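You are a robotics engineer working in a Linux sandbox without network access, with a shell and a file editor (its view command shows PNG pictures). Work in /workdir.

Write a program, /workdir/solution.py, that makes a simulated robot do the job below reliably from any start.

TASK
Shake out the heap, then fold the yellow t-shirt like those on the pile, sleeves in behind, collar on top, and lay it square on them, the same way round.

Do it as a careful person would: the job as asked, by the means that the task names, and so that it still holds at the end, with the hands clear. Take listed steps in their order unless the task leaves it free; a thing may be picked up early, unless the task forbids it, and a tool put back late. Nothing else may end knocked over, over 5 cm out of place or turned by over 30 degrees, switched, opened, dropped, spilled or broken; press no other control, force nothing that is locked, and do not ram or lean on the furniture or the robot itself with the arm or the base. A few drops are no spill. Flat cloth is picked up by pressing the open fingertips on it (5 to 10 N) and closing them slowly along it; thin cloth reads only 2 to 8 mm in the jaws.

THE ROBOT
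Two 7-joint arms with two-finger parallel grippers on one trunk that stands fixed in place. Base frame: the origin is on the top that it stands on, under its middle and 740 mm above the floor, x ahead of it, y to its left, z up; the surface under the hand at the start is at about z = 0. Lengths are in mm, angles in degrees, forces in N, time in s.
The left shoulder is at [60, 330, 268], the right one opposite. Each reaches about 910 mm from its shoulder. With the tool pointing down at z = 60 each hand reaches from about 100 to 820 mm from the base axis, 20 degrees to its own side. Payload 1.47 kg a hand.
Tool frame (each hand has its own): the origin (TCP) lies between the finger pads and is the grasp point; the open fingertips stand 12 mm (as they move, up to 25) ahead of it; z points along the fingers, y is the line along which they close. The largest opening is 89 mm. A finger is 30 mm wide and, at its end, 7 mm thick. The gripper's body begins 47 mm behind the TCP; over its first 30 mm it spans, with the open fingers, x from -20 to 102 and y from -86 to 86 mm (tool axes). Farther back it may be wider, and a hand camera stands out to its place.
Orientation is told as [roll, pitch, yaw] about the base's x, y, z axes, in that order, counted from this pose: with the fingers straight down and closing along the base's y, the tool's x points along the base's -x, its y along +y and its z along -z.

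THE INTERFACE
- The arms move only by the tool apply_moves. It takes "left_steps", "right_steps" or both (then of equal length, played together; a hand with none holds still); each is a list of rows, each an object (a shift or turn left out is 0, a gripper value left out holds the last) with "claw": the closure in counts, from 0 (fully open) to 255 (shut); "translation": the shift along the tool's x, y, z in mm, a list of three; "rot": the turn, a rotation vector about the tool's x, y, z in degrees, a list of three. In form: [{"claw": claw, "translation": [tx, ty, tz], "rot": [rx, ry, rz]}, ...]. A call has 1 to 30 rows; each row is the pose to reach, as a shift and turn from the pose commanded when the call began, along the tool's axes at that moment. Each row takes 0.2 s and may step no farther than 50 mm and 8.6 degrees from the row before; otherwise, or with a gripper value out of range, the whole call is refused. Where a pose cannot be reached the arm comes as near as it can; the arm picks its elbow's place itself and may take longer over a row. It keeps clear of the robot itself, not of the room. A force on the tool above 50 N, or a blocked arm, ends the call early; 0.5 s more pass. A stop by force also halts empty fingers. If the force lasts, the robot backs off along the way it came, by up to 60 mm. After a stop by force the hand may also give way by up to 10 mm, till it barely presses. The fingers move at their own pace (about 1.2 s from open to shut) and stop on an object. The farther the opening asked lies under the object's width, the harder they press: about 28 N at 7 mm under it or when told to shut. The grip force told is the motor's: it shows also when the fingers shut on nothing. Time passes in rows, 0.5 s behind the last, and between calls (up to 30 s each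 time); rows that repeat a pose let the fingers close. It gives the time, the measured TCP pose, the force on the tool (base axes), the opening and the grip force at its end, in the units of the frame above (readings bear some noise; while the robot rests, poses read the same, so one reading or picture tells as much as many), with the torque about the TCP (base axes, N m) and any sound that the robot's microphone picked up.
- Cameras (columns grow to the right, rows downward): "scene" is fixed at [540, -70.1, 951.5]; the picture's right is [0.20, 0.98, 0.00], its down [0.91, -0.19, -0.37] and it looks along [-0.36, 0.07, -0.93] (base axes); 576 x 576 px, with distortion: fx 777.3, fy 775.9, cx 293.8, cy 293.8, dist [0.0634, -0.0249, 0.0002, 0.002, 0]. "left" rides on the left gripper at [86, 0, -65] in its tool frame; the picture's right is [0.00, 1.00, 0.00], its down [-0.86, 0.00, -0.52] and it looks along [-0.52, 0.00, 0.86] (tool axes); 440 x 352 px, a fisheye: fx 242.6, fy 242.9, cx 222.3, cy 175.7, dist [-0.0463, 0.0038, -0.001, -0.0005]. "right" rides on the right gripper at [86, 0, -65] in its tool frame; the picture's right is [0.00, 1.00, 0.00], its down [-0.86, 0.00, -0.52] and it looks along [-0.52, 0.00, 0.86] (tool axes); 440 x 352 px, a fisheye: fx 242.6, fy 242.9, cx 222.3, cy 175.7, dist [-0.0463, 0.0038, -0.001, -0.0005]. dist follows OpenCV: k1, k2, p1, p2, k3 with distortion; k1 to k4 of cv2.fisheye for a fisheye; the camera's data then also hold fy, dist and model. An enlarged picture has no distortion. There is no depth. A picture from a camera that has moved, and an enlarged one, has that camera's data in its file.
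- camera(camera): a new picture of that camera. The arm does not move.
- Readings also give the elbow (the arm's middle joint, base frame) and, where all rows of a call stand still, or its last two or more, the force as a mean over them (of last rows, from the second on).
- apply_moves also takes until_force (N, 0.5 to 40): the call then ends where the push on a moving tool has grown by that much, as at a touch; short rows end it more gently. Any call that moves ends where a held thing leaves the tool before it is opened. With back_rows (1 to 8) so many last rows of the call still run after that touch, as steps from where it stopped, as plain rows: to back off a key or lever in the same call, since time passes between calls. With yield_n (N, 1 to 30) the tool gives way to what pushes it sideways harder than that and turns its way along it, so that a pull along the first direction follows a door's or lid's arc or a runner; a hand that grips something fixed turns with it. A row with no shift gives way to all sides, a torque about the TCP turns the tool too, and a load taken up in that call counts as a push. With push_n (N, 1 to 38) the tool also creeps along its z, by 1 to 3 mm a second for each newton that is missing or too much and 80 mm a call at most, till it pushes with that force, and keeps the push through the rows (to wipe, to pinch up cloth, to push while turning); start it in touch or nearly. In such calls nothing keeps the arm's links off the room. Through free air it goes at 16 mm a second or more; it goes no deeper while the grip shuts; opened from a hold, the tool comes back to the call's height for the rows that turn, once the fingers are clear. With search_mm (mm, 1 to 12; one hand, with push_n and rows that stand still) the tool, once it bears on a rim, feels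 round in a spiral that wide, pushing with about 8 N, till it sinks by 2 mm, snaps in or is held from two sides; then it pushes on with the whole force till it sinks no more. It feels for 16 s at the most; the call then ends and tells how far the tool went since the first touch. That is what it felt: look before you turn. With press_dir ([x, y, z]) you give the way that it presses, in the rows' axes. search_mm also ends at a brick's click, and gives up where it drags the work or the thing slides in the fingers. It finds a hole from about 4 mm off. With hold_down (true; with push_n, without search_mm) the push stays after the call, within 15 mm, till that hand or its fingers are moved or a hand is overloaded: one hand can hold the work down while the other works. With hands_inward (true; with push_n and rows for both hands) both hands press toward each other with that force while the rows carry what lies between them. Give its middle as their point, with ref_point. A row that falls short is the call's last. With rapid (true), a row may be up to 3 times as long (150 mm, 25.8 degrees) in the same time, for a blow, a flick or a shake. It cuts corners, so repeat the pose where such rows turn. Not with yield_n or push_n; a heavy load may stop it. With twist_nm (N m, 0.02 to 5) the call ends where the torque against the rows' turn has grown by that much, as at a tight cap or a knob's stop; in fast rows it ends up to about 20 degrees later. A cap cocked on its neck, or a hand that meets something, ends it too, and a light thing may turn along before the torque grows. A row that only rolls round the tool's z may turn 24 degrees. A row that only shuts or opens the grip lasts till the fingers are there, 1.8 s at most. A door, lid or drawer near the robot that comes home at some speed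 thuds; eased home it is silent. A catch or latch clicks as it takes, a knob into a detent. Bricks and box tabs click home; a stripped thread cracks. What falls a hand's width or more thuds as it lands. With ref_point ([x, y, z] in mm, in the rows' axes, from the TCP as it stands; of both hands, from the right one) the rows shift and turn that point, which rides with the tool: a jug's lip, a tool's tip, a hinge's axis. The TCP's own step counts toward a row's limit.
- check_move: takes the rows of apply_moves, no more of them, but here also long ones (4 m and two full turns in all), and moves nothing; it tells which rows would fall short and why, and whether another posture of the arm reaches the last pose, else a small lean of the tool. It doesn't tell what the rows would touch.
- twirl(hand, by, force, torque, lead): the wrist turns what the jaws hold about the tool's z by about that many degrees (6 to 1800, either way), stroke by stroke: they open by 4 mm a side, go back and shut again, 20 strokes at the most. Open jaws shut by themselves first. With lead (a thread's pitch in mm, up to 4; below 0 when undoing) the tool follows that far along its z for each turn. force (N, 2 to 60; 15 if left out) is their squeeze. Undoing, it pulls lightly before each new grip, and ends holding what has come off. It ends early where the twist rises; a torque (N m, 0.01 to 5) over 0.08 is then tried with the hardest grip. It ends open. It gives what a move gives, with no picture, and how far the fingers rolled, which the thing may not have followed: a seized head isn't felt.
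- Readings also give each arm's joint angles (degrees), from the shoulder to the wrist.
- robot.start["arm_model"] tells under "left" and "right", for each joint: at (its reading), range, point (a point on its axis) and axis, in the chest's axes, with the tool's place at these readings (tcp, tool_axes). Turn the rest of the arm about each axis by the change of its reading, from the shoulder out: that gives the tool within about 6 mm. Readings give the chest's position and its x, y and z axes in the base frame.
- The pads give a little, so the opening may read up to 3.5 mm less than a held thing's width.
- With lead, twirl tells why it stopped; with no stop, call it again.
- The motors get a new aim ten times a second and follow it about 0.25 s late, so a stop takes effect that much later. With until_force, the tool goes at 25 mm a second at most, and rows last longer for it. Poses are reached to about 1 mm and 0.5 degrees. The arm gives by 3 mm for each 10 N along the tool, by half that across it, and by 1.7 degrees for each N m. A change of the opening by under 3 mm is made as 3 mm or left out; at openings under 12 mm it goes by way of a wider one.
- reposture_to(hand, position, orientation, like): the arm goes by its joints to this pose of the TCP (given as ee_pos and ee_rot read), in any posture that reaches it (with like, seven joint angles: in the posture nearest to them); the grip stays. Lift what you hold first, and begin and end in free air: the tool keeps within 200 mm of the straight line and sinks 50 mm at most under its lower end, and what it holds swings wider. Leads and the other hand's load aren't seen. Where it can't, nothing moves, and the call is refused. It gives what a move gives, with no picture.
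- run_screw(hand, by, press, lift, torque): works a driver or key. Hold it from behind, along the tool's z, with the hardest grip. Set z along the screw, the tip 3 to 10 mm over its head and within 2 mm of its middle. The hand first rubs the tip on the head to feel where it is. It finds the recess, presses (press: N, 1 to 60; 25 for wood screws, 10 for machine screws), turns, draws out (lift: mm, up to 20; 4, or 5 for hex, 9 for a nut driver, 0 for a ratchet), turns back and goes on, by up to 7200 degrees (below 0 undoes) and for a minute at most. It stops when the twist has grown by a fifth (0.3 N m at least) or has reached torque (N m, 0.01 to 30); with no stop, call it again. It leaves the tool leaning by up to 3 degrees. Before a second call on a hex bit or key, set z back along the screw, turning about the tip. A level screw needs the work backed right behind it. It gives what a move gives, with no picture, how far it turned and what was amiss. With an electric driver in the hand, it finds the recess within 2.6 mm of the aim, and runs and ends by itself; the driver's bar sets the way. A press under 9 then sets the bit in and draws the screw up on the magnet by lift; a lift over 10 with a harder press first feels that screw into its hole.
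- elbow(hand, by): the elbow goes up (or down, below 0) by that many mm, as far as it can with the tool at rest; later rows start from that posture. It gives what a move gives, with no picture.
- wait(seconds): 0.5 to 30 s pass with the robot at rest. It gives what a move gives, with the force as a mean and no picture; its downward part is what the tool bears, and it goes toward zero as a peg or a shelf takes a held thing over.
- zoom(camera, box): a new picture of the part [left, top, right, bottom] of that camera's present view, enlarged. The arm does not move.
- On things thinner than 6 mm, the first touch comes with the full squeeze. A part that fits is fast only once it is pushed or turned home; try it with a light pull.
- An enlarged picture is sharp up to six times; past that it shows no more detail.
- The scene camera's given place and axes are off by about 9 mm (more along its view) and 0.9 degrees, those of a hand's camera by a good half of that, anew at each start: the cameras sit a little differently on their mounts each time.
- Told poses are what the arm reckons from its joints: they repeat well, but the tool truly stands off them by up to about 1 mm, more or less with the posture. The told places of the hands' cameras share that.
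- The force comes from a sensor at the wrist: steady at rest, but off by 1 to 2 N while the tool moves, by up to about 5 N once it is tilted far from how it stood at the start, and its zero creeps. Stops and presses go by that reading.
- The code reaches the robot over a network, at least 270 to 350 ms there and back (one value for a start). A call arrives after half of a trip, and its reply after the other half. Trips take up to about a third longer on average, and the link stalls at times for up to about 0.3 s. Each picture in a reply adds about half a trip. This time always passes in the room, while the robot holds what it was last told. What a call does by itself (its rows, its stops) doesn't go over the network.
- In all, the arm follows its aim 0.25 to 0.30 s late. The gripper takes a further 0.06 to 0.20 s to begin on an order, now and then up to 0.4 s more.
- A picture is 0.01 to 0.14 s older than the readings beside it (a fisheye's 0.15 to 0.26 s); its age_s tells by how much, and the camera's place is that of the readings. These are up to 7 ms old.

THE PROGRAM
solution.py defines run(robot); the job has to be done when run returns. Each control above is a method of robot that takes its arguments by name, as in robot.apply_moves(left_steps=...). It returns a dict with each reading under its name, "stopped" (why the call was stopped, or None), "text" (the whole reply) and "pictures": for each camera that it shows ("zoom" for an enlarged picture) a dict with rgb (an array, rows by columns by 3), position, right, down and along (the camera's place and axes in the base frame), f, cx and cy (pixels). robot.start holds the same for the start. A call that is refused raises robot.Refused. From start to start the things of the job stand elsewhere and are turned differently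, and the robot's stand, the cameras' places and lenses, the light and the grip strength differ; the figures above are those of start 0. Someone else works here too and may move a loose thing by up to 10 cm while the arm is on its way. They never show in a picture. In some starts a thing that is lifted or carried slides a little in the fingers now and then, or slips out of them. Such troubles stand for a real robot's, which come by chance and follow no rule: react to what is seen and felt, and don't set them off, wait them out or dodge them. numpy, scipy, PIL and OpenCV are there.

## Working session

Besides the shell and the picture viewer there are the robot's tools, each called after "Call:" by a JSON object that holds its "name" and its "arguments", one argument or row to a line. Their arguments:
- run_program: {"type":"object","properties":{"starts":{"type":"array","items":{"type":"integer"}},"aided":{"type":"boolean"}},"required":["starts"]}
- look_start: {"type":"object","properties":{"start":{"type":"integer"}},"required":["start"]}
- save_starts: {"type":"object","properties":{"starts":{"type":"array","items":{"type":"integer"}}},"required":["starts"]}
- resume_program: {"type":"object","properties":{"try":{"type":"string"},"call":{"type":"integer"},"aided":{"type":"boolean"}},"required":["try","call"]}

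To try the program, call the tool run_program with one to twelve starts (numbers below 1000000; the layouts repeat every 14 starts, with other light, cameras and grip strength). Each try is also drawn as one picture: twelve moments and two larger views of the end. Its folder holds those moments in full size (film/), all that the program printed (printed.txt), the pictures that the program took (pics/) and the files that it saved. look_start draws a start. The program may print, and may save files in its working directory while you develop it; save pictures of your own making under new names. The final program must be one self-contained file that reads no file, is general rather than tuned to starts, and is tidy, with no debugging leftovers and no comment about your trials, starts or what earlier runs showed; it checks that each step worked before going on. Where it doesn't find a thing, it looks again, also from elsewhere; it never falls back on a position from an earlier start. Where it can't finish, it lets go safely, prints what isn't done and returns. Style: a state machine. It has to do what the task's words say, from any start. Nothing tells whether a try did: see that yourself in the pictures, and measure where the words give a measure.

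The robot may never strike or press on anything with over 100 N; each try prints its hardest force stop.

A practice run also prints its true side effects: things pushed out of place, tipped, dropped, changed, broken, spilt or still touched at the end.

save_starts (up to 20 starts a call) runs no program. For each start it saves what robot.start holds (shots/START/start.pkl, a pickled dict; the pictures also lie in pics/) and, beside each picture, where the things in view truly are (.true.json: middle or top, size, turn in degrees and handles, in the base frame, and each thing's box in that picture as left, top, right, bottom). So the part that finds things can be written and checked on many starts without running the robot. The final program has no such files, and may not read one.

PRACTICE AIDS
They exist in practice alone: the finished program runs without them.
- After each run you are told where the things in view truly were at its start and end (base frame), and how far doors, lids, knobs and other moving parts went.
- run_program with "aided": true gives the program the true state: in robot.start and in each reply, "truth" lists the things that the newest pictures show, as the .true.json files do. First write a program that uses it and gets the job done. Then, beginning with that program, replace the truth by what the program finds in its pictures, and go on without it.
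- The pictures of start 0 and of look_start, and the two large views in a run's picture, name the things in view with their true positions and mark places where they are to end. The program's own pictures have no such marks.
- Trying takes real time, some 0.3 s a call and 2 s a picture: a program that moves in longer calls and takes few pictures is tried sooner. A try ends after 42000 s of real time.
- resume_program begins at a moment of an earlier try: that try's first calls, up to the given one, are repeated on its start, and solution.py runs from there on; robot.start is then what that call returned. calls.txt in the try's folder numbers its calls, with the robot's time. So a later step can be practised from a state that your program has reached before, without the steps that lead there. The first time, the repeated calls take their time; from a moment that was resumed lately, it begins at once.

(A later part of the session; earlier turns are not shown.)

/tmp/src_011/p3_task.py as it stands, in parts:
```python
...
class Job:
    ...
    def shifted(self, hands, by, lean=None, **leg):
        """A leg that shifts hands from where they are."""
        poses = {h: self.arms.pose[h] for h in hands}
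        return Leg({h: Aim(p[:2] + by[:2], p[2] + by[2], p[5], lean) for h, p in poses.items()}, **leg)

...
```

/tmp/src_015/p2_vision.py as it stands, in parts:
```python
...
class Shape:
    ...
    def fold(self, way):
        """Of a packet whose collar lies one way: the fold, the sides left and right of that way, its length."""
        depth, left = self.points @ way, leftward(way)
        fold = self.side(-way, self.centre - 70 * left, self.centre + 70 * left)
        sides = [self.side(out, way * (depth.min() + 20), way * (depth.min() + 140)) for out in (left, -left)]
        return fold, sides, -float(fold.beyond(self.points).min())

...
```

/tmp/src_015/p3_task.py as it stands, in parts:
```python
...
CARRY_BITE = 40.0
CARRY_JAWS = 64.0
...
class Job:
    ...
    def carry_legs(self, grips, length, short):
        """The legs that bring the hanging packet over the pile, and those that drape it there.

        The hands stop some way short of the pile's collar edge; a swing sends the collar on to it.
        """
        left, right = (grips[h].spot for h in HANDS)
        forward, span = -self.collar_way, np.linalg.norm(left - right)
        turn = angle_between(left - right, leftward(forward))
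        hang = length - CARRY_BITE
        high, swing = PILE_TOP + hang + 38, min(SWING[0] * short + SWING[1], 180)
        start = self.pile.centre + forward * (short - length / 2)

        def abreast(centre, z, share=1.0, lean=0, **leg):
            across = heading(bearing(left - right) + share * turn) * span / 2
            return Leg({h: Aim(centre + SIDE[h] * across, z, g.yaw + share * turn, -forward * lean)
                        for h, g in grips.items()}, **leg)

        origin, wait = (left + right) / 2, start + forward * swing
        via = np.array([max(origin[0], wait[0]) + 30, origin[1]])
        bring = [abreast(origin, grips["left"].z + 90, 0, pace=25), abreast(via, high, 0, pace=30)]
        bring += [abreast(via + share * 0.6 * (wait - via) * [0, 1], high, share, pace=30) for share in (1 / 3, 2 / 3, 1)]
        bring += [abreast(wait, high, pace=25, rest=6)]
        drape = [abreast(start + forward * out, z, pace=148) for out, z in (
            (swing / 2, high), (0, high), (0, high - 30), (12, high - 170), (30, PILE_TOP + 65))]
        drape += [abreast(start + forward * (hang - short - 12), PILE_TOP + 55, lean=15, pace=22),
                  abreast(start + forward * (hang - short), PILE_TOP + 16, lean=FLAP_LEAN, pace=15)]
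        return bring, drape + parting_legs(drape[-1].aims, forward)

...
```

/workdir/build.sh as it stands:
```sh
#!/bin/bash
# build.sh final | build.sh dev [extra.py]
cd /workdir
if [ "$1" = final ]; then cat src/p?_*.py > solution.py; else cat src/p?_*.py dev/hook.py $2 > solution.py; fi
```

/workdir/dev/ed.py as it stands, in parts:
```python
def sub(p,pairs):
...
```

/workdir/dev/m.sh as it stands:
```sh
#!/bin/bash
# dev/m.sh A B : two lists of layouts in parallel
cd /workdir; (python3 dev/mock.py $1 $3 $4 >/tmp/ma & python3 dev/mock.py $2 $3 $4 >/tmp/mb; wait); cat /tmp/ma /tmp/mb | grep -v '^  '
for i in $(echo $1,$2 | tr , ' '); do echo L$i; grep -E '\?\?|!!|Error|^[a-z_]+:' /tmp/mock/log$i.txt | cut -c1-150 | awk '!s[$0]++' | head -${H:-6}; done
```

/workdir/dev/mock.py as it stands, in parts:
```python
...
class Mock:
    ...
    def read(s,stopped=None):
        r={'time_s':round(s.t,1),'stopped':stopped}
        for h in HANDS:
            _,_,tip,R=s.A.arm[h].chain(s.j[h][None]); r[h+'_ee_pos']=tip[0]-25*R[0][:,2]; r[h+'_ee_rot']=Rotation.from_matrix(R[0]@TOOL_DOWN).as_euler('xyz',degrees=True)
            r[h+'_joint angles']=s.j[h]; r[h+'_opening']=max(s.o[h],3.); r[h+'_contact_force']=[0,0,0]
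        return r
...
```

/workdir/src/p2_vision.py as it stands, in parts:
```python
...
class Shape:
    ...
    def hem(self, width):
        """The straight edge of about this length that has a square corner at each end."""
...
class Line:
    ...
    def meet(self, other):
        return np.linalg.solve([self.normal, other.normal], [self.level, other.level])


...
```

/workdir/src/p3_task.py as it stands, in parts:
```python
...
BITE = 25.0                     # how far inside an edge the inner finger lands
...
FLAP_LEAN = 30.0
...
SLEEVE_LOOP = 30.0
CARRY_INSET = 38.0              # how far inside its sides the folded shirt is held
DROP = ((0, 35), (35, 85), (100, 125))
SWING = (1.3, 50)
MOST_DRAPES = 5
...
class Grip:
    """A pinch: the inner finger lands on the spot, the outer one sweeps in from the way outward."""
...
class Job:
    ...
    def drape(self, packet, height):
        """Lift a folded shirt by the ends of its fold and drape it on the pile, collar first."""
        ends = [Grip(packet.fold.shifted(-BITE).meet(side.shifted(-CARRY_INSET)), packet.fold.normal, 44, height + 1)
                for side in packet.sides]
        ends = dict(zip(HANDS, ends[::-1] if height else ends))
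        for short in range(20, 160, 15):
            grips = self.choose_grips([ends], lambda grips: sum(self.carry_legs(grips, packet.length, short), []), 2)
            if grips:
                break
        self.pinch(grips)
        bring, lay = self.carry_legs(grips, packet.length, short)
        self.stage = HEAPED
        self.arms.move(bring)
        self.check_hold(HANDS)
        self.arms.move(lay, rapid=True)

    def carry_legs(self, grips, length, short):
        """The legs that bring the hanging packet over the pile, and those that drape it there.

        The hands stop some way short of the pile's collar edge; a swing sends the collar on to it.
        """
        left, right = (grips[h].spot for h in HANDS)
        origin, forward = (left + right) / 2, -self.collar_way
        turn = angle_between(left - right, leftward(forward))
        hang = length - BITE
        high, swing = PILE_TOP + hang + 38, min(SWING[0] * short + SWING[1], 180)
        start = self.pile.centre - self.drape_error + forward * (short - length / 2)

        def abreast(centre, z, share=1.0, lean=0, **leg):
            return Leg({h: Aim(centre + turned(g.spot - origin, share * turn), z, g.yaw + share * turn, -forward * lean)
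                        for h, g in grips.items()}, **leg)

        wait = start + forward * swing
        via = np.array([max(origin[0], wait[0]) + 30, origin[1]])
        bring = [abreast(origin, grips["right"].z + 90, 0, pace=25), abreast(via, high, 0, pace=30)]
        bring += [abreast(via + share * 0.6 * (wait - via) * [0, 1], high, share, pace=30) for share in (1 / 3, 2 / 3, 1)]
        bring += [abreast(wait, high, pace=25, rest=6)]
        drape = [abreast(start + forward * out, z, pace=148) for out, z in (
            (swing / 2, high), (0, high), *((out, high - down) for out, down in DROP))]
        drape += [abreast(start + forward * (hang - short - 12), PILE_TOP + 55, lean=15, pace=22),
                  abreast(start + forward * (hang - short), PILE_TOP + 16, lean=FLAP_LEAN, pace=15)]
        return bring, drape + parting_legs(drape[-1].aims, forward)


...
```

```bash
cd /workdir; cat dev/mock.py; ./build.sh dev; H=6 N=19 timeout 550 dev/m.sh 0 4
```

```text
"kinematic mock with scripted cloth outlines, to catch bugs and check reach"
import pickle,sys,os,time
src=open(os.environ.get('SRC','/workdir/solution.py')).read(); exec(src)
LAY={0:(45,403,(143,-528),185,(265,-276)),1:(0,503,(256,-484),177,(369,-226)),3:(0,503,(281,-333),179,(359,-59)),4:(0,503,(285,-330),186,(360,-55)),6:(0,503,(264,-434),176,(313,-166)),7:(0,453,(172,-569),188,(311,-318)),8:(0,453,(198,-584),179,(269,-308)),10:(0,503,(296,-334),179,(344,-24)),11:(0,453,(216,-575),184,(303,-295)),12:(0,503,(320,-339),172,(386,-54))}
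HALF=np.array([(0,177),(290,177),(295,215),(360,260),(438,138),(462,78),(478,58),(458,25),(458,0)],float); SHIRT=np.vstack([HALF,HALF[::-1]*[1,-1]])
HEAP=np.array([(118,-62),(80,30),(10,95),(-22,104),(-60,50),(-80,20),(-119,0),(-100,-30),(-50,-70),(30,-95),(70,-80)],float)
class Mock:
    mock=True
    class Refused(Exception): pass
    def __init__(s,S,flip=False):
        s.start=pickle.load(open(f'/workdir/shots/{S}/start.pkl','rb')); s.L=LAY[S]; s.A=Arms(s); s.j={h:s.A.joints(h) for h in HANDS}; s.t=0; s.o={h:88. for h in HANDS}; s.done=[]; s.flip=flip
        s.B=Arms(s); w=heading(s.L[3]); s.B.set_room(s.L[0],s.L[1],Shape(np.round(to_pixels([np.array(s.L[2])+a*w+b*leftward(w) for a,b in((114,101),(114,-101),(-114,-101),(-114,101))])).astype(np.int32)[:,None])); s.low=(99,'');s.lean={}
    def read(s,stopped=None):
        r={'time_s':round(s.t,1),'stopped':stopped}
        for h in HANDS:
            _,_,tip,R=s.A.arm[h].chain(s.j[h][None]); r[h+'_ee_pos']=tip[0]-25*R[0][:,2]; r[h+'_ee_rot']=Rotation.from_matrix(R[0]@TOOL_DOWN).as_euler('xyz',degrees=True)
            r[h+'_joint angles']=s.j[h]; r[h+'_opening']=max(s.o[h],3.); r[h+'_contact_force']=[0,0,0]
        return r
    def watch(s):
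        b={h:s.B.arm[h].balls(s.j[h][None]) for h in HANDS}; st=s.spy.state
        g=[gaps(b['left'],BALL_RADII,b['right'],BALL_RADII)[0,0]]+[s.B.room_gap(b[h])[0] for h in HANDS]
        ln=[np.degrees(np.arccos(-s.A.arm[h].chain(s.j[h][None])[3][0][2,2].clip(-1,1))) for h in HANDS]
        e=s.lean.setdefault(st,[99,99,99,0,0]); s.lean[st]=[min(a,int(x)) for a,x in zip(e,g)]+[max(a,int(x)) for a,x in zip(e[3:],ln)]
    def apply_moves(s,rapid=False,until_force=None,**k):
        base={h:s.A.arm[h].chain(s.j[h][None])[2:] for h in HANDS}; n=len(next(iter(k.values()))); assert n<=30; prev={h:(np.zeros(3),np.zeros(3)) for h in HANDS}
        for i in range(n):
            for key,rows in k.items():
                h=key[:-6]; row=rows[i]; R0=base[h][1][0]; t=np.array(row['translation']); rv=np.array(row['rot'])
                da=np.degrees((Rotation.from_rotvec(prev[h][1],degrees=True).inv()*Rotation.from_rotvec(rv,degrees=True)).magnitude())
                if np.linalg.norm(t-prev[h][0])>50*(3 if rapid else 1) or da>8.6*(3 if rapid else 1): raise s.Refused(f'row too long {np.linalg.norm(t-prev[h][0])} {da}')
                prev[h]=(t,rv); R=R0@Rotation.from_rotvec(rv,degrees=True).as_matrix(); tip=base[h][0][0]-25*R0[:,2]+R0@t+25*R[:,2]
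                for it in range(4):
                    P,ax,p,Rc=s.A.arm[h].chain(s.j[h][None]); e=np.r_[(tip-p[0])/300,Rotation.from_matrix(R@Rc[0].T).as_rotvec()]
                    J=np.c_[np.cross(ax[0],p[0]-P[0])/300,ax[0]].T; s.j[h]=s.j[h]+np.degrees(np.linalg.pinv(J,1e-3)@e)*(.5 if it==0 else 1)
                    lim=np.array(s.start['arm_model'][h]['range']); s.j[h]=np.clip(s.j[h],lim[:,0],lim[:,1])
                if 'claw' in row: s.o[h]=88.8*(1-row['claw']/255)
            s.t+=.2; s.watch()
            if until_force and abs(np.diff([(s.B.arm[h].chain(s.j[h][None])[2])[0,1] for h in HANDS]))>{'spread':450,'take_edge':328}.get(s.prev,380): s.t+=.85; return s.read('touch')
        s.t+=.85; return s.read()
    def reposture_to(s,hand,position,orientation,like):
        a=s.j[hand].copy()
        for f in np.linspace(0,1,10): s.j[hand]=a+f*(np.array(like)-a); s.watch()
        s.t+=3; return s.read()
    def zoom(s,camera,box):
        ang,E,pc,pw,hc=s.L; j=s.spy.job; st=s.spy.state; im=np.zeros((1400,1700,3),np.uint8); im[:]=(35,60,35)
        def poly(P,c): cv2.fillPoly(im,[np.round(np.c_[800-np.array(P)[:,1],900-np.array(P)[:,0]]).astype(np.int32)],c)
        rect=lambda a,b,c,d:[(a,c),(b,c),(b,d),(a,d)]
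        poly(rect(E-700,E,-900,800),(90,125,150)); poly(rect(E-480,E-30,pc[1]+415,pc[1]+990),(65,100,70))
        for k in range(9): poly(rect(E-455+50*k,E-453+50*k,pc[1]+440,pc[1]+965),(110,140,110)); poly(rect(E-455,E-55,pc[1]+440+50*k,pc[1]+442+50*k),(110,140,110))
        C=j.middle or 0; x0=j.fold_line or 0; Y=(170,125,35); last=[x for x in s.done if x not in('assess','survey','let_go')]
        if st!='assess' and st not in s.done[-1:]: pass
        prev=s.prev if st=='assess' else None
        if st=='spread': sg=1 if j.arms.jaws['left']==0 else -1; poly([(E-170,C+240*sg),(E-110,C-100*sg),(E-190,C-220*sg),(E-240,C-100*sg)],Y)
        elif st=='take_sleeve': poly(np.clip(SHIRT,[200,-999],999)+[E-462-49,C+np.clip(40-C,0,40)],Y)
        elif prev=='shake_out': poly((np.array([(0,177),(0,-177),(-260,-177),(-300,-230),(-330,-170),(-330,170),(-300,230),(-260,177)])@Rotation.from_euler('z',12,degrees=True).as_matrix()[:2,:2])+[E-85,C],Y)
        elif prev=='lay_and_fold_near_side':
            poly(np.clip(SHIRT[:,::-1],[-105,-999],999)+[x0+105,C-200],Y)
            if s.flip: poly(rect(x0+80,x0+125,C+80,C+125),(150,50,40)); s.flip=False
        elif prev=='fold_far_side': poly(np.clip(SHIRT[:,::-1],[-105,-999],[105,999])+[x0+105,C-200],Y)
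        elif prev=='fold_in_half': poly(rect(x0,x0+210,C+30,C+275),Y)
        elif st in('assess','survey'): poly(HEAP+hc,Y)
        _,_,tip,R=s.B.arm[camera].chain(s.j[camera][None]); R=R[0]; pos=tip[0]+R@[86,0,-90]; ax=np.array([R@[0,1,0],R@[-.856,0,-.517],R@[-.517,0,.856]])
        K=np.array([[197.5,0,225],[0,197.5,291],[0,0,1]]); Hm=lambda z:K@ax@np.c_[[0,-1,0],[-1,0,0],np.array([900,800,z])-pos]
        out=cv2.warpPerspective(im,Hm(0),(440,440)); im[:]=0; w=heading(pw); poly([np.array(pc)+a*w+b*leftward(w) for a,b in rect(-114,114,-101,101)],(130,50,40)); poly([np.array(pc)+a*w+b*leftward(w) for a,b in rect(60,64,-40,40)],(80,30,25))
        top=cv2.warpPerspective(im,Hm(40),(440,440)); out=np.where(top[...,:1]>60,top,out); F=s.B.frame; s.t+=.5
        return {**s.read(),'pictures':{'zoom':dict(rgb=out,position=F.T@pos,right=F.T@ax[0],down=F.T@ax[1],along=F.T@ax[2],f=197.5,cx=225,cy=291)}}
    prev=None
if __name__=='__main__':
    os.makedirs('/tmp/mock',exist_ok=True); os.chdir('/tmp/mock')
    for kv in sys.argv[2:]: k,v=kv.split('='); globals()[k]=eval(v)
    for S in sys.argv[1].split(','):
        m=Mock(int(S.rstrip('f')),S.endswith('f')); t=time.time(); out=sys.stdout; sys.stdout=open(f'/tmp/mock/log{S}.txt','w')
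        Spy.__setattr__=lambda s,k,v:(setattr(m,'prev',s.__dict__.get('state')) if k=='state' else None,object.__setattr__(s,k,v))[0]
        MOST_STEPS=int(os.environ.get('N',20)); run(m); sys.stdout.close(); sys.stdout=out; L=open(f'/tmp/mock/log{S}.txt').read().split('\n')
        print(S,f'cpu {time.time()-t:.0f} sim {m.t:.0f}',' '.join(l[3:12] for l in L if (l.startswith('==') or 'short' in l) and 'assess' not in l),'|',L[-2][:150]); print('    ',{k[:8]:v for k,v in m.lean.items()})
0 cpu 57 sim 219 survey spread shake_out take_edge shake_out take_slee lay_and_f turn_over lay_and_f fold_far_ fold_in_h let_go take_edge let_go | Not done: the shirt is not folded and laid on the pile.
4 cpu 56 sim 221 survey spread shake_out take_edge shake_out take_slee lay_and_f turn_over lay_and_f fold_far_ fold_in_h carry short 20 inspect let_go | Not done: the folded shirt is not on the pile.
L0
   ?? best between -14 (20,17) leg 0 L[276, -256, 193, -24, -24, 112] R[190, -282, 140, -16, 0, 180]
   ?? best between -9 (21,17) leg 0 L[276, -256, 193, -8, -32, 247] R[190, -282, 140, -16, 0, 180]
   ?? best padded 7 (20,11) leg 0 L[256, -206, 275, -8, -32, 135] R[145, -282, 118, -24, 0, 180]
   ?? best between -29 (21,18) leg 0 L[297, -305, 110, 0, -32, 269] R[145, -282, 118, -24, 0, 180]
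   ?? best between 1 (20,18) leg 0 L[297, -305, 110, 0, -48, 89] R[110, -302, 100, -24, 0, 180]
   ?? best between -10 (21,18) leg 0 L[297, -305, 110, 0, -32, 269] R[110, -302, 100, -24, 0, 180]
L4
   ?? best left own 7 (18,1) leg 12 L[189, 277, 34, -35, -19, 0] R[342, 277, 34, -20, 3, 180]
   ?? best between -8 (1,18) leg 12 L[342, 277, 34, 8, -46, 180] R[189, 277, 34, -24, -6, 360]
```

```bash
cd /workdir; grep -nE '^==|\?\?|!!|grips|cross|edge|^[a-z_]+:' /tmp/mock/log0.txt | cut -c1-190 | tail -50
```

```text
1:== survey
17:   edge 404 mid -167 pile [ 143.2 -528.3] 211 237 [-1.  -0.1] {'left': array([ 0. ,  0. , -0. ,  0.1, -0.1, -0.2]), 'right': array([-0. ,  0. , -0. ,  0.3,  0.1, -0.1])}
18:== assess
25:== spread
28:   grips {'l': ([185.0, -284.0], 78)} 
36:   grips {'r': ([217.0, -346.0], 173)} 
41:== shake_out
51:== assess
56:== take_edge
57:   grips {'l': ([329.0, -15.0], -12), 'r': ([266.0, -309.0], 168)} 
63:== shake_out
72:== take_sleeve
76:   ?? best between -14 (20,17) leg 0 L[276, -256, 193, -24, -24, 112] R[190, -282, 140, -16, 0, 180]
77:   ?? best between -9 (21,17) leg 0 L[276, -256, 193, -8, -32, 247] R[190, -282, 140, -16, 0, 180]
83:   ?? best padded 7 (20,11) leg 0 L[256, -206, 275, -8, -32, 135] R[145, -282, 118, -24, 0, 180]
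84:   ?? best between -29 (21,18) leg 0 L[297, -305, 110, 0, -32, 269] R[145, -282, 118, -24, 0, 180]
90:   ?? best between 1 (20,18) leg 0 L[297, -305, 110, 0, -48, 89] R[110, -302, 100, -24, 0, 180]
91:   ?? best between -10 (21,18) leg 0 L[297, -305, 110, 0, -32, 269] R[110, -302, 100, -24, 0, 180]
97:   ?? best left joint -6 (7,176) leg 10 L[341, -193, 263, -32, -8, 299] R[190, -352, 237, -16, 0, 130]
98:   ?? best right miss 8 (0,0) leg 9 L[276, -305, 130, -8, -8, 89] R[90, -342, 90, -24, 0, 180]
104:   ?? best left joint -6 (7,176) leg 10 L[341, -193, 263, -32, -8, 299] R[210, -368, 247, -8, 8, 130]
105:   ?? best right miss 15 (0,0) leg 1 L[297, -305, 22, 0, -8, 89] R[150, -392, 120, -16, 0, 180]
115:== lay_and_fold_near_side
125:== assess
131:   cross w 277 279 len 472 hemskew 0.4 taper 0.3 rough 0/2/1 beyond 83 ang -0.3 near 88 collar 103 line 87 errs [0, 0]
132:== turn_over
133:   grips {'l': ([376.0, 12.0], 180), 'r': ([341.0, -346.0], 270)} 
138:== lay_and_fold_near_side
148:== assess
155:   cross w 277 279 len 472 hemskew 0.1 taper 0.3 rough 1/0/1 beyond 83 ang 0.0 near 89 collar 105 line 87 errs [-5, -6]
156:== fold_far_side
157:   grips {'l': ([396.0, -1.0], 180), 'r': ([342.0, -346.0], 90)} u 28
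162:== assess
168:   cross w 206 209 len 472 hemskew 0.1 taper 0.4 rough 1/1/1 beyond 1 ang 0.1 near 89 collar 105 line 87 errs [-5, -6]
169:== fold_in_half
170:   ?? best right joint -1 (7,175) leg 10 L[270, -130, 182, -24, -16, 0] R[116, -131, 181, -24, 24, 0]
171:   ?? best right joint -1 (7,175) leg 10 L[270, -130, 182, -8, 0, 180] R[116, -131, 181, -24, 24, 0]
172:   ?? best between -20 (1,20) leg 14 L[116, 105, 50, 14, -1, 180] R[269, 105, 50, 8, 32, 0]
173:   ?? best between -20 (1,21) leg 14 L[116, 105, 50, 14, -1, 0] R[269, 105, 50, 8, 32, 180]
174:fold_in_half: the cloth is out of reach
175:== let_go
176:== assess
181:   cross w 204 147 len 186 hemskew 13.0 taper 27.2 rough 25/7/15 beyond 3 ang 11.9 near 182 collar inf line 87 errs [-5, -6]
182:== take_edge
183:   ?? best padded -2 (13,11) leg 5 L[252, -202, 0, 0, 0, 18] R[352, -323, 0, 1, 4, 249]
184:   ?? best padded -2 (13,11) leg 5 L[252, -202, 0, 0, 0, 198] R[352, -323, 0, 1, 4, 249]
185:   grips {'l': ([185.0, -284.0], 258), 'r': ([346.0, -321.0], 249)} 
190:== let_go
```

```bash
cd /workdir; ls runs 2>/dev/null | tail -30; ls; cat dev/sum.py; diff /tmp/src_015/p3_task.py src/p3_task.py | grep -n -A12 'fold_in_half' | head -60; grep -n -A16 'def fold_in_half' /tmp/src_015/p3_task.py
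```

```text
013_start102
013_start104
013_start108
014_start112
014_start113
014_start114
014_start115
014_start116
014_start118
014_start119
014_start120
014_start122
014_start123
014_start124
014_start125
016_start126
016_start127
016_start128
016_start129
016_start130
016_start132
016_start133
016_start134
016_start135
016_start136
016_start137
016_start138
017_start135
018_start135
019_start135
__pycache__
build.sh
dev
pics
runs
shots
solution.py
src
start0
import glob,re,sys
for d in sorted(glob.glob('/workdir/runs/%s_*'%sys.argv[1])):
    L=open(d+'/log.txt').read().split('\n'); seq=[]
    for l in L:
        if l.startswith('==') and 'assess' not in l: seq.append(l[3:10])
        m=re.search(r'pic v(\d+)_',l)
        if m and m.group(1)!='01': seq.append(m.group(1))
        if l.startswith('   span'): seq.append('s'+l[8:])
        if l.startswith('   short'): seq.append('short'+l[9:])
        m=re.match(r'[a-z_]+: (.*)',l)
        if m: seq.append('<'+m.group(1)[:48]+'>')
        if 'Error' in l: seq.append(l)
    print(d.split('start')[-1],' '.join(seq[1:]))
573:    def fold_in_half(self):
574-        """Fold the hem up onto the shoulders."""
575-        lay = self.lay
576-        line = Line(-lay.axis, max(lay.length / 2 + 6, self.length) - lay.top)
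577-        for lean, least in ((FLAP_LEAN, 0), (0, -6)):
578-            near, far = (Grip(lay.hem.shifted(-BITE).meet(side.shifted(-26)), -lay.axis, z=1, lean=lean)
579-                         for side in (lay.near, lay.far))
580-            grips = self.choose_grips([{"left": far, "right": near}, {"left": near, "right": far}],
581-                                      lambda grips: fold_legs(grips, line, HALF_END), least)
582-            if grips:
583-                break
584-        self.pinch(grips)
585-        self.arms.move(fold_legs(grips, line, HALF_END))
586-        self.stage = FOLDED
587-        return self.assess
588-
589-    def carry(self):
```

```bash
cd /workdir; cat dev/ed.py; python3 - <<'E'
import sys; sys.path.insert(0,'dev')
from ed import sub
sub('src/p3_task.py',[
("""        for lean, least in ((FLAP_LEAN, 0), (0, -6)):
            near, far = (Grip(lay.hem.shifted(-BITE).meet(side.shifted(-26)), -lay.axis, z=1, lean=lean)
                         for side in (lay.near, lay.far))
""","""        for smooths, lean, least in ((True, FLAP_LEAN, 0), (True, 15, -3), (True, 0, -6), (False, 0, -8)):
            near, far = (Grip(lay.hem.shifted(-BITE).meet(side.shifted(-26)), -lay.axis, z=1, lean=lean,
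                              smooths=smooths) for side in (lay.near, lay.far))
"""),
("CARRY_INSET = 38.0              # how far inside its sides the folded shirt is held\n",
 "CARRY_INSET = 38.0              # how far inside its sides the folded shirt is held\nCARRY_BITE, CARRY_JAWS = 25.0, 44.0\n"),
("""        ends = [Grip(packet.fold.shifted(-BITE).meet(side.shifted(-CARRY_INSET)), packet.fold.normal, 44, height + 1)
                for side in packet.sides]""","""        ends = [Grip(packet.fold.shifted(-CARRY_BITE).meet(side.shifted(-CARRY_INSET)), packet.fold.normal,
                     CARRY_JAWS, height + 1) for side in packet.sides]"""),
("        hang = length - BITE\n","        hang = length - CARRY_BITE\n"),
])
E
./build.sh dev; H=20 N=19 timeout 550 dev/m.sh 0 4 | tail -24
```

```text
def sub(p,pairs):
    p='/workdir/src/'+p if p[0]=='p' else p
    s=open(p).read()
    for a,b in pairs:
        if isinstance(a,tuple):
            i=s.index(a[0]); assert s.count(a[0])==1,(s.count(a[0]),a[0]); j=s.index(a[1],i) if a[1] else len(s); s=s[:i]+b+s[j:]
        else:
            assert s.count(a)==1,(s.count(a),a)
            s=s.replace(a,b)
    open(p,'w').write(s)
0 cpu 64 sim 251 survey spread shake_out take_edge shake_out take_slee lay_and_f turn_over lay_and_f fold_far_ fold_in_h carry short 20 inspect let_go | Not done: the folded shirt is not on the pile.
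4 cpu 58 sim 221 survey spread shake_out take_edge shake_out take_slee lay_and_f turn_over lay_and_f fold_far_ fold_in_h carry short 20 inspect let_go | Not done: the folded shirt is not on the pile.
L0
   ?? best between -14 (20,17) leg 0 L[276, -256, 193, -24, -24, 112] R[190, -282, 140, -16, 0, 180]
   ?? best between -9 (21,17) leg 0 L[276, -256, 193, -8, -32, 247] R[190, -282, 140, -16, 0, 180]
   ?? best padded 7 (20,11) leg 0 L[256, -206, 275, -8, -32, 135] R[145, -282, 118, -24, 0, 180]
   ?? best between -29 (21,18) leg 0 L[297, -305, 110, 0, -32, 269] R[145, -282, 118, -24, 0, 180]
   ?? best between 1 (20,18) leg 0 L[297, -305, 110, 0, -48, 89] R[110, -302, 100, -24, 0, 180]
   ?? best between -10 (21,18) leg 0 L[297, -305, 110, 0, -32, 269] R[110, -302, 100, -24, 0, 180]
   ?? best left joint -6 (7,176) leg 10 L[341, -193, 263, -32, -8, 299] R[190, -352, 237, -16, 0, 130]
   ?? best right miss 8 (0,0) leg 9 L[276, -305, 130, -8, -8, 89] R[90, -342, 90, -24, 0, 180]
   ?? best left joint -6 (7,176) leg 10 L[341, -193, 263, -32, -8, 299] R[210, -368, 247, -8, 8, 130]
   ?? best right miss 15 (0,0) leg 1 L[297, -305, 22, 0, -8, 89] R[150, -392, 120, -16, 0, 180]
   ?? best right joint -1 (7,175) leg 10 L[270, -130, 182, -24, -16, 0] R[116, -131, 181, -24, 24, 0]
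   ?? best right joint -1 (7,175) leg 10 L[270, -130, 182, -8, 0, 180] R[116, -131, 181, -24, 24, 0]
   ?? best right wall -28 (5,0) leg 11 L[270, -55, 162, 0, 1, 180] R[116, -56, 162, -8, 25, 0]
   ?? best right wall -28 (5,0) leg 11 L[270, -55, 162, -16, -7, 0] R[116, -56, 162, -8, 25, 0]
   ?? best between -20 (1,20) leg 14 L[116, 105, 50, 14, -1, 180] R[269, 105, 50, 8, 32, 0]
   ?? best between -20 (1,21) leg 14 L[116, 105, 50, 14, -1, 0] R[269, 105, 50, 8, 32, 180]
L4
   ?? best left own 7 (18,1) leg 12 L[189, 277, 34, -35, -19, 0] R[342, 277, 34, -20, 3, 180]
   ?? best between -8 (1,18) leg 12 L[342, 277, 34, 8, -46, 180] R[189, 277, 34, -24, -6, 360]
```

```bash
cd /workdir; cat > dev/x20.py <<'E'
TIME_LIMIT=340; SNAP=('carry','lay_again')
B=dict(CARRY_BITE=32.,CARRY_JAWS=54.,CARRY_INSET=32.)
VARIANTS={140:{},141:B,143:{},144:B,145:{},146:B,147:{},148:B,150:{},151:{},152:B,153:{}}
E
./build.sh dev dev/x20.py; python3 -c "import ast;ast.parse(open('solution.py').read())"; rm -rf /tmp/src_020; cp -r src /tmp/src_020
```

```text
(no output)
```

Call:
{"name": "run_program", "arguments": {
  "starts": [140,141,143,144,145,146,147,148,150,151,152,153],
  "aided": true
}}

```text
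start 140: the program ran to its end; ended at 351 s after 125 calls; force stops 1, the hardest at 53 N; side effects: none; picture: runs/020_start140/film.png
truly, at the start (base frame, mm): yellow t-shirt middle [383.0, -8.0, 30.0], its own corners (two of the hem, then the upper outer ends) [[449.0, 39.0, 2.0], [368.0, 19.0, 4.0], [325.0, 55.0, 1.0], [487.0, -22.0, 1.0]], the middle of its top edge [301.0, -69.0, 9.0], 18% lying open; folded red t-shirt middle [475.0, -272.0, 31.0], turned 140.0 degrees; folded grey t-shirt middle [479.0, -277.0, 10.0], turned 138.0 degrees; black thumb nut middle [671.0, -287.0, 7.0], turned 45.0 degrees; black thumb nut middle [713.0, -244.0, 7.0], turned 45.0 degrees; spare sealer middle [705.0, -469.0, 56.0], turned 135.0 degrees
truly, at the end (base frame, mm): yellow t-shirt middle [256.0, 52.0, 38.0], its own corners (two of the hem, then the upper outer ends) [[247.0, -23.0, 70.0], [319.0, 37.0, 27.0], [274.0, 115.0, 1.0], [228.0, 16.0, 1.0]], the middle of its top edge [324.0, 111.0, 17.0], 15% lying open; black thumb nut middle [713.0, -244.0, 7.0], turned 45.0 degrees; black thumb nut middle [671.0, -287.0, 7.0], turned 45.0 degrees; folded red t-shirt middle [475.0, -272.0, 31.0], turned 140.0 degrees; folded grey t-shirt middle [479.0, -277.0, 10.0], turned 138.0 degrees
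truly, parts that move: spare sealer arm turns from 0 (shut) to 115 (open) degrees: 115 at the start, 115 to 115 on the way, 115 at the end

start 141: the program ran to its end; ended at 375 s after 104 calls; force stops 0; side effects: none; picture: runs/020_start141/film.png
truly, at the start (base frame, mm): yellow t-shirt middle [369.0, -226.0, 30.0], its own corners (two of the hem, then the upper outer ends) [[445.0, -251.0, 2.0], [382.0, -198.0, 4.0], [386.0, -141.0, 1.0], [418.0, -319.0, 1.0]], the middle of its top edge [271.0, -195.0, 9.0], 18% lying open; folded red t-shirt middle [256.0, -484.0, 31.0], turned 87.0 degrees; folded grey t-shirt middle [259.0, -485.0, 10.0], turned 84.0 degrees; black thumb nut middle [372.0, -627.0, 7.0], turned 0.0 degrees; black thumb nut middle [432.0, -627.0, 7.0], turned 0.0 degrees; jaw cover middle [358.0, -780.0, 21.0], turned 90.0 degrees; spare sealer middle [267.0, -780.0, 56.0], turned 90.0 degrees; burnt element middle [402.0, -780.0, 19.0], turned 90.0 degrees; new element middle [446.0, -780.0, 19.0], turned 90.0 degrees; strip rest middle [402.0, -780.0, 8.0], turned 90.0 degrees
truly, at the end (base frame, mm): yellow t-shirt middle [139.0, -86.0, 21.0], its own corners (two of the hem, then the upper outer ends) [[174.0, 105.0, 7.0], [192.0, 69.0, 2.0], [203.0, -88.0, 2.0], [134.0, -116.0, 4.0]], the middle of its top edge [201.0, -118.0, 11.0], 26% lying open; folded red t-shirt middle [256.0, -484.0, 31.0], turned 87.0 degrees; folded grey t-shirt middle [259.0, -485.0, 10.0], turned 84.0 degrees; black thumb nut middle [432.0, -627.0, 7.0], turned 0.0 degrees; black thumb nut middle [372.0, -627.0, 7.0], turned 0.0 degrees
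truly, parts that move: spare sealer arm turns from 0 (shut) to 115 (open) degrees: 115 at the start, 115 to 115 on the way, 115 at the end

start 143: the program ran to its end; ended at 381 s after 108 calls; force stops 0; side effects: none; picture: runs/020_start143/film.png
truly, at the start (base frame, mm): yellow t-shirt middle [359.0, -59.0, 30.0], its own corners (two of the hem, then the upper outer ends) [[440.0, -55.0, 2.0], [361.0, -28.0, 4.0], [345.0, 27.0, 1.0], [439.0, -127.0, 1.0]], the middle of its top edge [257.0, -65.0, 9.0], 18% lying open; folded red t-shirt middle [281.0, -333.0, 31.0], turned 89.0 degrees; folded grey t-shirt middle [284.0, -336.0, 10.0], turned 87.0 degrees; black thumb nut middle [372.0, -477.0, 7.0], turned 0.0 degrees; black thumb nut middle [432.0, -477.0, 7.0], turned 0.0 degrees
truly, at the end (base frame, mm): yellow t-shirt middle [294.0, -331.0, 52.0], its own corners (two of the hem, then the upper outer ends) [[177.0, -399.0, 48.0], [178.0, -233.0, 26.0], [210.0, -261.0, 56.0], [294.0, -399.0, 49.0]], the middle of its top edge [178.0, -357.0, 45.0], 31% lying open; folded red t-shirt middle [281.0, -334.0, 31.0], turned 89.0 degrees; folded grey t-shirt middle [284.0, -336.0, 10.0], turned 87.0 degrees; black thumb nut middle [372.0, -477.0, 7.0], turned 0.0 degrees; black thumb nut middle [432.0, -477.0, 7.0], turned 0.0 degrees
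truly, parts that move: spare sealer arm turns from 0 (shut) to 115 (open) degrees: 115 at the start, 115 to 115 on the way, 115 at the end

start 144: the program ran to its end; ended at 315 s after 90 calls; force stops 0; side effects: none; picture: runs/020_start144/film.png
truly, at the start (base frame, mm): yellow t-shirt middle [360.0, -55.0, 30.0], its own corners (two of the hem, then the upper outer ends) [[441.0, -52.0, 2.0], [363.0, -24.0, 4.0], [348.0, 31.0, 1.0], [439.0, -125.0, 1.0]], the middle of its top edge [258.0, -59.0, 9.0], 18% lying open; folded red t-shirt middle [285.0, -330.0, 31.0], turned 96.0 degrees; folded grey t-shirt middle [284.0, -338.0, 10.0], turned 94.0 degrees; black thumb nut middle [372.0, -477.0, 7.0], turned 0.0 degrees; black thumb nut middle [432.0, -477.0, 7.0], turned 0.0 degrees
truly, at the end (base frame, mm): yellow t-shirt middle [299.0, -336.0, 55.0], its own corners (two of the hem, then the upper outer ends) [[179.0, -403.0, 46.0], [176.0, -284.0, 45.0], [267.0, -307.0, 71.0], [300.0, -395.0, 50.0]], the middle of its top edge [180.0, -347.0, 46.0], 26% lying open; folded red t-shirt middle [285.0, -330.0, 31.0], turned 96.0 degrees; folded grey t-shirt middle [284.0, -338.0, 10.0], turned 94.0 degrees; black thumb nut middle [372.0, -477.0, 7.0], turned 0.0 degrees; black thumb nut middle [432.0, -477.0, 7.0], turned 0.0 degrees
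truly, parts that move: spare sealer arm turns from 0 (shut) to 115 (open) degrees: 115 at the start, 115 to 115 on the way, 115 at the end

start 145: the program ran to its end; ended at 378 s after 106 calls; force stops 0; side effects: none; picture: runs/020_start145/film.png
truly, at the start (base frame, mm): yellow t-shirt middle [332.0, -160.0, 30.0], its own corners (two of the hem, then the upper outer ends) [[410.0, -177.0, 2.0], [342.0, -131.0, 4.0], [340.0, -74.0, 1.0], [391.0, -247.0, 1.0]], the middle of its top edge [231.0, -140.0, 9.0], 18% lying open; folded red t-shirt middle [279.0, -434.0, 31.0], turned 91.0 degrees; black thumb nut middle [372.0, -577.0, 7.0], turned 0.0 degrees; black thumb nut middle [432.0, -577.0, 7.0], turned 0.0 degrees; folded grey t-shirt middle [282.0, -438.0, 10.0], turned 89.0 degrees; jaw cover middle [358.0, -730.0, 21.0], turned 90.0 degrees; burnt element middle [402.0, -730.0, 19.0], turned 90.0 degrees; new element middle [446.0, -730.0, 19.0], turned 90.0 degrees; strip rest middle [402.0, -730.0, 8.0], turned 90.0 degrees; spare sealer middle [267.0, -730.0, 56.0], turned 90.0 degrees
truly, at the end (base frame, mm): yellow t-shirt middle [345.0, 9.0, 8.0], its own corners (two of the hem, then the upper outer ends) [[213.0, -255.0, 9.0], [453.0, -56.0, 12.0], [192.0, 257.0, 4.0], [520.0, -92.0, -52.0]], the middle of its top edge [424.0, 162.0, 2.0], 52% lying open; folded red t-shirt middle [279.0, -434.0, 31.0], turned 91.0 degrees; folded grey t-shirt middle [282.0, -438.0, 10.0], turned 89.0 degrees; black thumb nut middle [432.0, -577.0, 7.0], turned 0.0 degrees; black thumb nut middle [372.0, -577.0, 7.0], turned 0.0 degrees
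truly, parts that move: spare sealer arm turns from 0 (shut) to 115 (open) degrees: 115 at the start, 115 to 115 on the way, 115 at the end

start 146: the program ran to its end; ended at 354 s after 104 calls; force stops 0; side effects: none; picture: runs/020_start146/film.png
truly, at the start (base frame, mm): yellow t-shirt middle [313.0, -166.0, 30.0], its own corners (two of the hem, then the upper outer ends) [[394.0, -167.0, 2.0], [317.0, -135.0, 4.0], [304.0, -80.0, 1.0], [389.0, -239.0, 1.0]], the middle of its top edge [211.0, -166.0, 9.0], 18% lying open; black thumb nut middle [372.0, -577.0, 7.0], turned 0.0 degrees; folded red t-shirt middle [264.0, -434.0, 31.0], turned 86.0 degrees; black thumb nut middle [432.0, -577.0, 7.0], turned 0.0 degrees; folded grey t-shirt middle [266.0, -433.0, 10.0], turned 83.0 degrees; jaw cover middle [358.0, -730.0, 21.0], turned 90.0 degrees; burnt element middle [402.0, -730.0, 19.0], turned 90.0 degrees; spare sealer middle [267.0, -730.0, 56.0], turned 90.0 degrees; new element middle [446.0, -730.0, 19.0], turned 90.0 degrees; strip rest middle [402.0, -730.0, 8.0], turned 90.0 degrees; scrap tray middle [157.0, -710.0, 13.0], turned 90.0 degrees; spare sealer arm middle [267.0, -931.0, 245.0], turned to 115.0 degrees (shut 0.0, open 115.0)
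truly, at the end (base frame, mm): yellow t-shirt middle [147.0, -79.0, 19.0], its own corners (two of the hem, then the upper outer ends) [[162.0, 101.0, 2.0], [221.0, 66.0, 6.0], [303.0, -103.0, 3.0], [153.0, -96.0, 14.0]], the middle of its top edge [220.0, -83.0, 8.0], 27% lying open; folded red t-shirt middle [264.0, -434.0, 31.0], turned 86.0 degrees; black thumb nut middle [432.0, -577.0, 7.0], turned 0.0 degrees; folded grey t-shirt middle [266.0, -433.0, 10.0], turned 83.0 degrees; black thumb nut middle [372.0, -577.0, 7.0], turned 0.0 degrees
truly, parts that move: spare sealer arm turns from 0 (shut) to 115 (open) degrees: 115 at the start, 115 to 115 on the way, 115 at the end

start 147: the program ran to its end; ended at 349 s after 102 calls; force stops 0; side effects: none; picture: runs/020_start147/film.png
truly, at the start (base frame, mm): yellow t-shirt middle [311.0, -318.0, 30.0], its own corners (two of the hem, then the upper outer ends) [[392.0, -326.0, 2.0], [318.0, -288.0, 4.0], [309.0, -232.0, 1.0], [381.0, -397.0, 1.0]], the middle of its top edge [210.0, -311.0, 9.0], 18% lying open; folded red t-shirt middle [172.0, -569.0, 31.0], turned 98.0 degrees; black thumb nut middle [382.0, -727.0, 7.0], turned 0.0 degrees; black thumb nut middle [322.0, -727.0, 7.0], turned 0.0 degrees; folded grey t-shirt middle [172.0, -578.0, 10.0], turned 95.0 degrees
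truly, at the end (base frame, mm): yellow t-shirt middle [147.0, -39.0, 14.0], its own corners (two of the hem, then the upper outer ends) [[125.0, 234.0, 2.0], [244.0, 99.0, 2.0], [160.0, -212.0, 14.0], [330.0, -32.0, 1.0]], the middle of its top edge [122.0, -208.0, 12.0], 45% lying open
truly, parts that move: spare sealer arm turns from 0 (shut) to 115 (open) degrees: 115 at the start, 115 to 115 on the way, 115 at the end

start 148: the program ran to its end; ended at 323 s after 98 calls; force stops 0; side effects: none; picture: runs/020_start148/film.png
truly, at the start (base frame, mm): yellow t-shirt middle [269.0, -308.0, 30.0], its own corners (two of the hem, then the upper outer ends) [[341.0, -344.0, 2.0], [286.0, -282.0, 4.0], [298.0, -227.0, 1.0], [305.0, -407.0, 1.0]], the middle of its top edge [177.0, -263.0, 9.0], 18% lying open; folded red t-shirt middle [198.0, -584.0, 31.0], turned 89.0 degrees; folded grey t-shirt middle [201.0, -586.0, 10.0], turned 86.0 degrees; black thumb nut middle [382.0, -727.0, 7.0], turned 0.0 degrees; black thumb nut middle [322.0, -727.0, 7.0], turned 0.0 degrees
truly, at the end (base frame, mm): yellow t-shirt middle [213.0, -595.0, 57.0], its own corners (two of the hem, then the upper outer ends) [[96.0, -692.0, 47.0], [121.0, -503.0, 45.0], [178.0, -553.0, 71.0], [202.0, -648.0, 51.0]], the middle of its top edge [91.0, -592.0, 43.0], 28% lying open; folded red t-shirt middle [198.0, -584.0, 31.0], turned 89.0 degrees; white sample pot middle [387.0, 445.0, 20.0], turned 90.0 degrees; folded grey t-shirt middle [201.0, -586.0, 10.0], turned 86.0 degrees; red sample pot middle [302.0, 445.0, 20.0], turned 90.0 degrees; green sample pot middle [302.0, 535.0, 20.0], turned 90.0 degrees; black thumb nut middle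 [322.0, -727.0, 7.0], turned 0.0 degrees; black thumb nut middle [382.0, -727.0, 7.0], turned 0.0 degrees; orange sample pot middle [382.0, 625.0, 20.0], turned 90.0 degrees
truly, parts that move: spare sealer arm turns from 0 (shut) to 115 (open) degrees: 115 at the start, 115 to 115 on the way, 115 at the end

start 150: the program ran to its end; ended at 383 s after 105 calls; force stops 0; side effects: none; picture: runs/020_start150/film.png
truly, at the start (base frame, mm): yellow t-shirt middle [344.0, -24.0, 30.0], its own corners (two of the hem, then the upper outer ends) [[425.0, -24.0, 2.0], [348.0, 7.0, 4.0], [335.0, 62.0, 1.0], [420.0, -97.0, 1.0]], the middle of its top edge [242.0, -25.0, 9.0], 18% lying open; folded red t-shirt middle [296.0, -334.0, 31.0], turned 89.0 degrees; folded grey t-shirt middle [298.0, -336.0, 10.0], turned 86.0 degrees; black thumb nut middle [372.0, -477.0, 7.0], turned 0.0 degrees; black thumb nut middle [432.0, -477.0, 7.0], turned 0.0 degrees
truly, at the end (base frame, mm): yellow t-shirt middle [198.0, 46.0, 10.0], its own corners (two of the hem, then the upper outer ends) [[221.0, 323.0, 2.0], [277.0, 176.0, 7.0], [261.0, -158.0, 14.0], [397.0, 57.0, 6.0]], the middle of its top edge [205.0, -137.0, 9.0], 46% lying open; black thumb nut middle [432.0, -477.0, 7.0], turned 0.0 degrees; folded red t-shirt middle [296.0, -334.0, 31.0], turned 89.0 degrees; black thumb nut middle [372.0, -477.0, 7.0], turned 0.0 degrees; folded grey t-shirt middle [298.0, -336.0, 10.0], turned 86.0 degrees; new element middle [446.0, -630.0, 19.0], turned 90.0 degrees; burnt element middle [402.0, -630.0, 19.0], turned 90.0 degrees

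start 151: the program ran to its end; ended at 390 s after 111 calls; force stops 0; side effects: none; picture: runs/020_start151/film.png
truly, at the start (base frame, mm): yellow t-shirt middle [303.0, -295.0, 30.0], its own corners (two of the hem, then the upper outer ends) [[384.0, -302.0, 2.0], [310.0, -265.0, 4.0], [300.0, -209.0, 1.0], [374.0, -373.0, 1.0]], the middle of its top edge [202.0, -289.0, 9.0], 18% lying open; folded red t-shirt middle [216.0, -575.0, 31.0], turned 94.0 degrees; folded grey t-shirt middle [216.0, -581.0, 10.0], turned 92.0 degrees; black thumb nut middle [382.0, -727.0, 7.0], turned 0.0 degrees; black thumb nut middle [322.0, -727.0, 7.0], turned 0.0 degrees
truly, at the end (base frame, mm): yellow t-shirt middle [235.0, 14.0, 5.0], its own corners (two of the hem, then the upper outer ends) [[471.0, -163.0, -9.0], [469.0, 184.0, -13.0], [74.0, 194.0, 11.0], [156.0, -210.0, 28.0]], the middle of its top edge [182.0, 17.0, 8.0], 75% lying open; folded red t-shirt middle [216.0, -575.0, 31.0], turned 94.0 degrees

start 152: the program ran to its end; ended at 370 s after 106 calls; force stops 0; side effects: none; picture: runs/020_start152/film.png
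truly, at the start (base frame, mm): yellow t-shirt middle [386.0, -54.0, 30.0], its own corners (two of the hem, then the upper outer ends) [[464.0, -74.0, 2.0], [397.0, -25.0, 4.0], [397.0, 32.0, 1.0], [441.0, -142.0, 1.0]], the middle of its top edge [286.0, -29.0, 9.0], 18% lying open; folded red t-shirt middle [320.0, -339.0, 31.0], turned 82.0 degrees; folded grey t-shirt middle [323.0, -335.0, 10.0], turned 80.0 degrees; black thumb nut middle [372.0, -477.0, 7.0], turned 0.0 degrees; black thumb nut middle [432.0, -477.0, 7.0], turned 0.0 degrees
truly, at the end (base frame, mm): yellow t-shirt middle [150.0, 97.0, 20.0], its own corners (two of the hem, then the upper outer ends) [[242.0, 277.0, 16.0], [135.0, 276.0, 24.0], [131.0, -92.0, 1.0], [176.0, 231.0, 9.0]], the middle of its top edge [158.0, -37.0, 2.0], 27% lying open; folded red t-shirt middle [320.0, -339.0, 31.0], turned 82.0 degrees; black thumb nut middle [432.0, -477.0, 7.0], turned 0.0 degrees; folded grey t-shirt middle [323.0, -335.0, 10.0], turned 80.0 degrees; black thumb nut middle [372.0, -477.0, 7.0], turned 0.0 degrees; new element middle [446.0, -630.0, 19.0], turned 90.0 degrees; burnt element middle [402.0, -630.0, 19.0], turned 90.0 degrees
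truly, parts that move: spare sealer arm turns from 0 (shut) to 115 (open) degrees: 115 at the start, 115 to 115 on the way, 115 at the end

start 153: the program ran to its end; ended at 342 s after 100 calls; force stops 0; side effects: none; picture: runs/020_start153/film.png
truly, at the start (base frame, mm): yellow t-shirt middle [329.0, -149.0, 30.0], its own corners (two of the hem, then the upper outer ends) [[399.0, -189.0, 2.0], [348.0, -125.0, 4.0], [363.0, -70.0, 1.0], [360.0, -250.0, 1.0]], the middle of its top edge [240.0, -100.0, 9.0], 18% lying open; folded red t-shirt middle [278.0, -428.0, 31.0], turned 97.0 degrees; black thumb nut middle [372.0, -577.0, 7.0], turned 0.0 degrees; black thumb nut middle [432.0, -577.0, 7.0], turned 0.0 degrees; folded grey t-shirt middle [278.0, -436.0, 10.0], turned 95.0 degrees; jaw cover middle [358.0, -730.0, 21.0], turned 90.0 degrees; burnt element middle [402.0, -730.0, 19.0], turned 90.0 degrees; new element middle [446.0, -730.0, 19.0], turned 90.0 degrees; strip rest middle [402.0, -730.0, 8.0], turned 90.0 degrees; spare sealer middle [267.0, -730.0, 56.0], turned 90.0 degrees; scrap tray middle [157.0, -710.0, 13.0], turned 90.0 degrees
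truly, at the end (base frame, mm): yellow t-shirt middle [267.0, 43.0, 5.0], its own corners (two of the hem, then the upper outer ends) [[424.0, -207.0, 2.0], [209.0, -208.0, 13.0], [192.0, 172.0, 5.0], [505.0, 175.0, 1.0]], the middle of its top edge [232.0, 259.0, 2.0], 79% lying open; folded red t-shirt middle [278.0, -428.0, 31.0], turned 97.0 degrees; folded grey t-shirt middle [278.0, -436.0, 10.0], turned 95.0 degrees; black thumb nut middle [432.0, -577.0, 7.0], turned 0.0 degrees; black thumb nut middle [372.0, -577.0, 7.0], turned 0.0 degrees
truly, parts that move: spare sealer arm turns from 0 (shut) to 115 (open) degrees: 115 at the start, 115 to 115 on the way, 115 at the end
```

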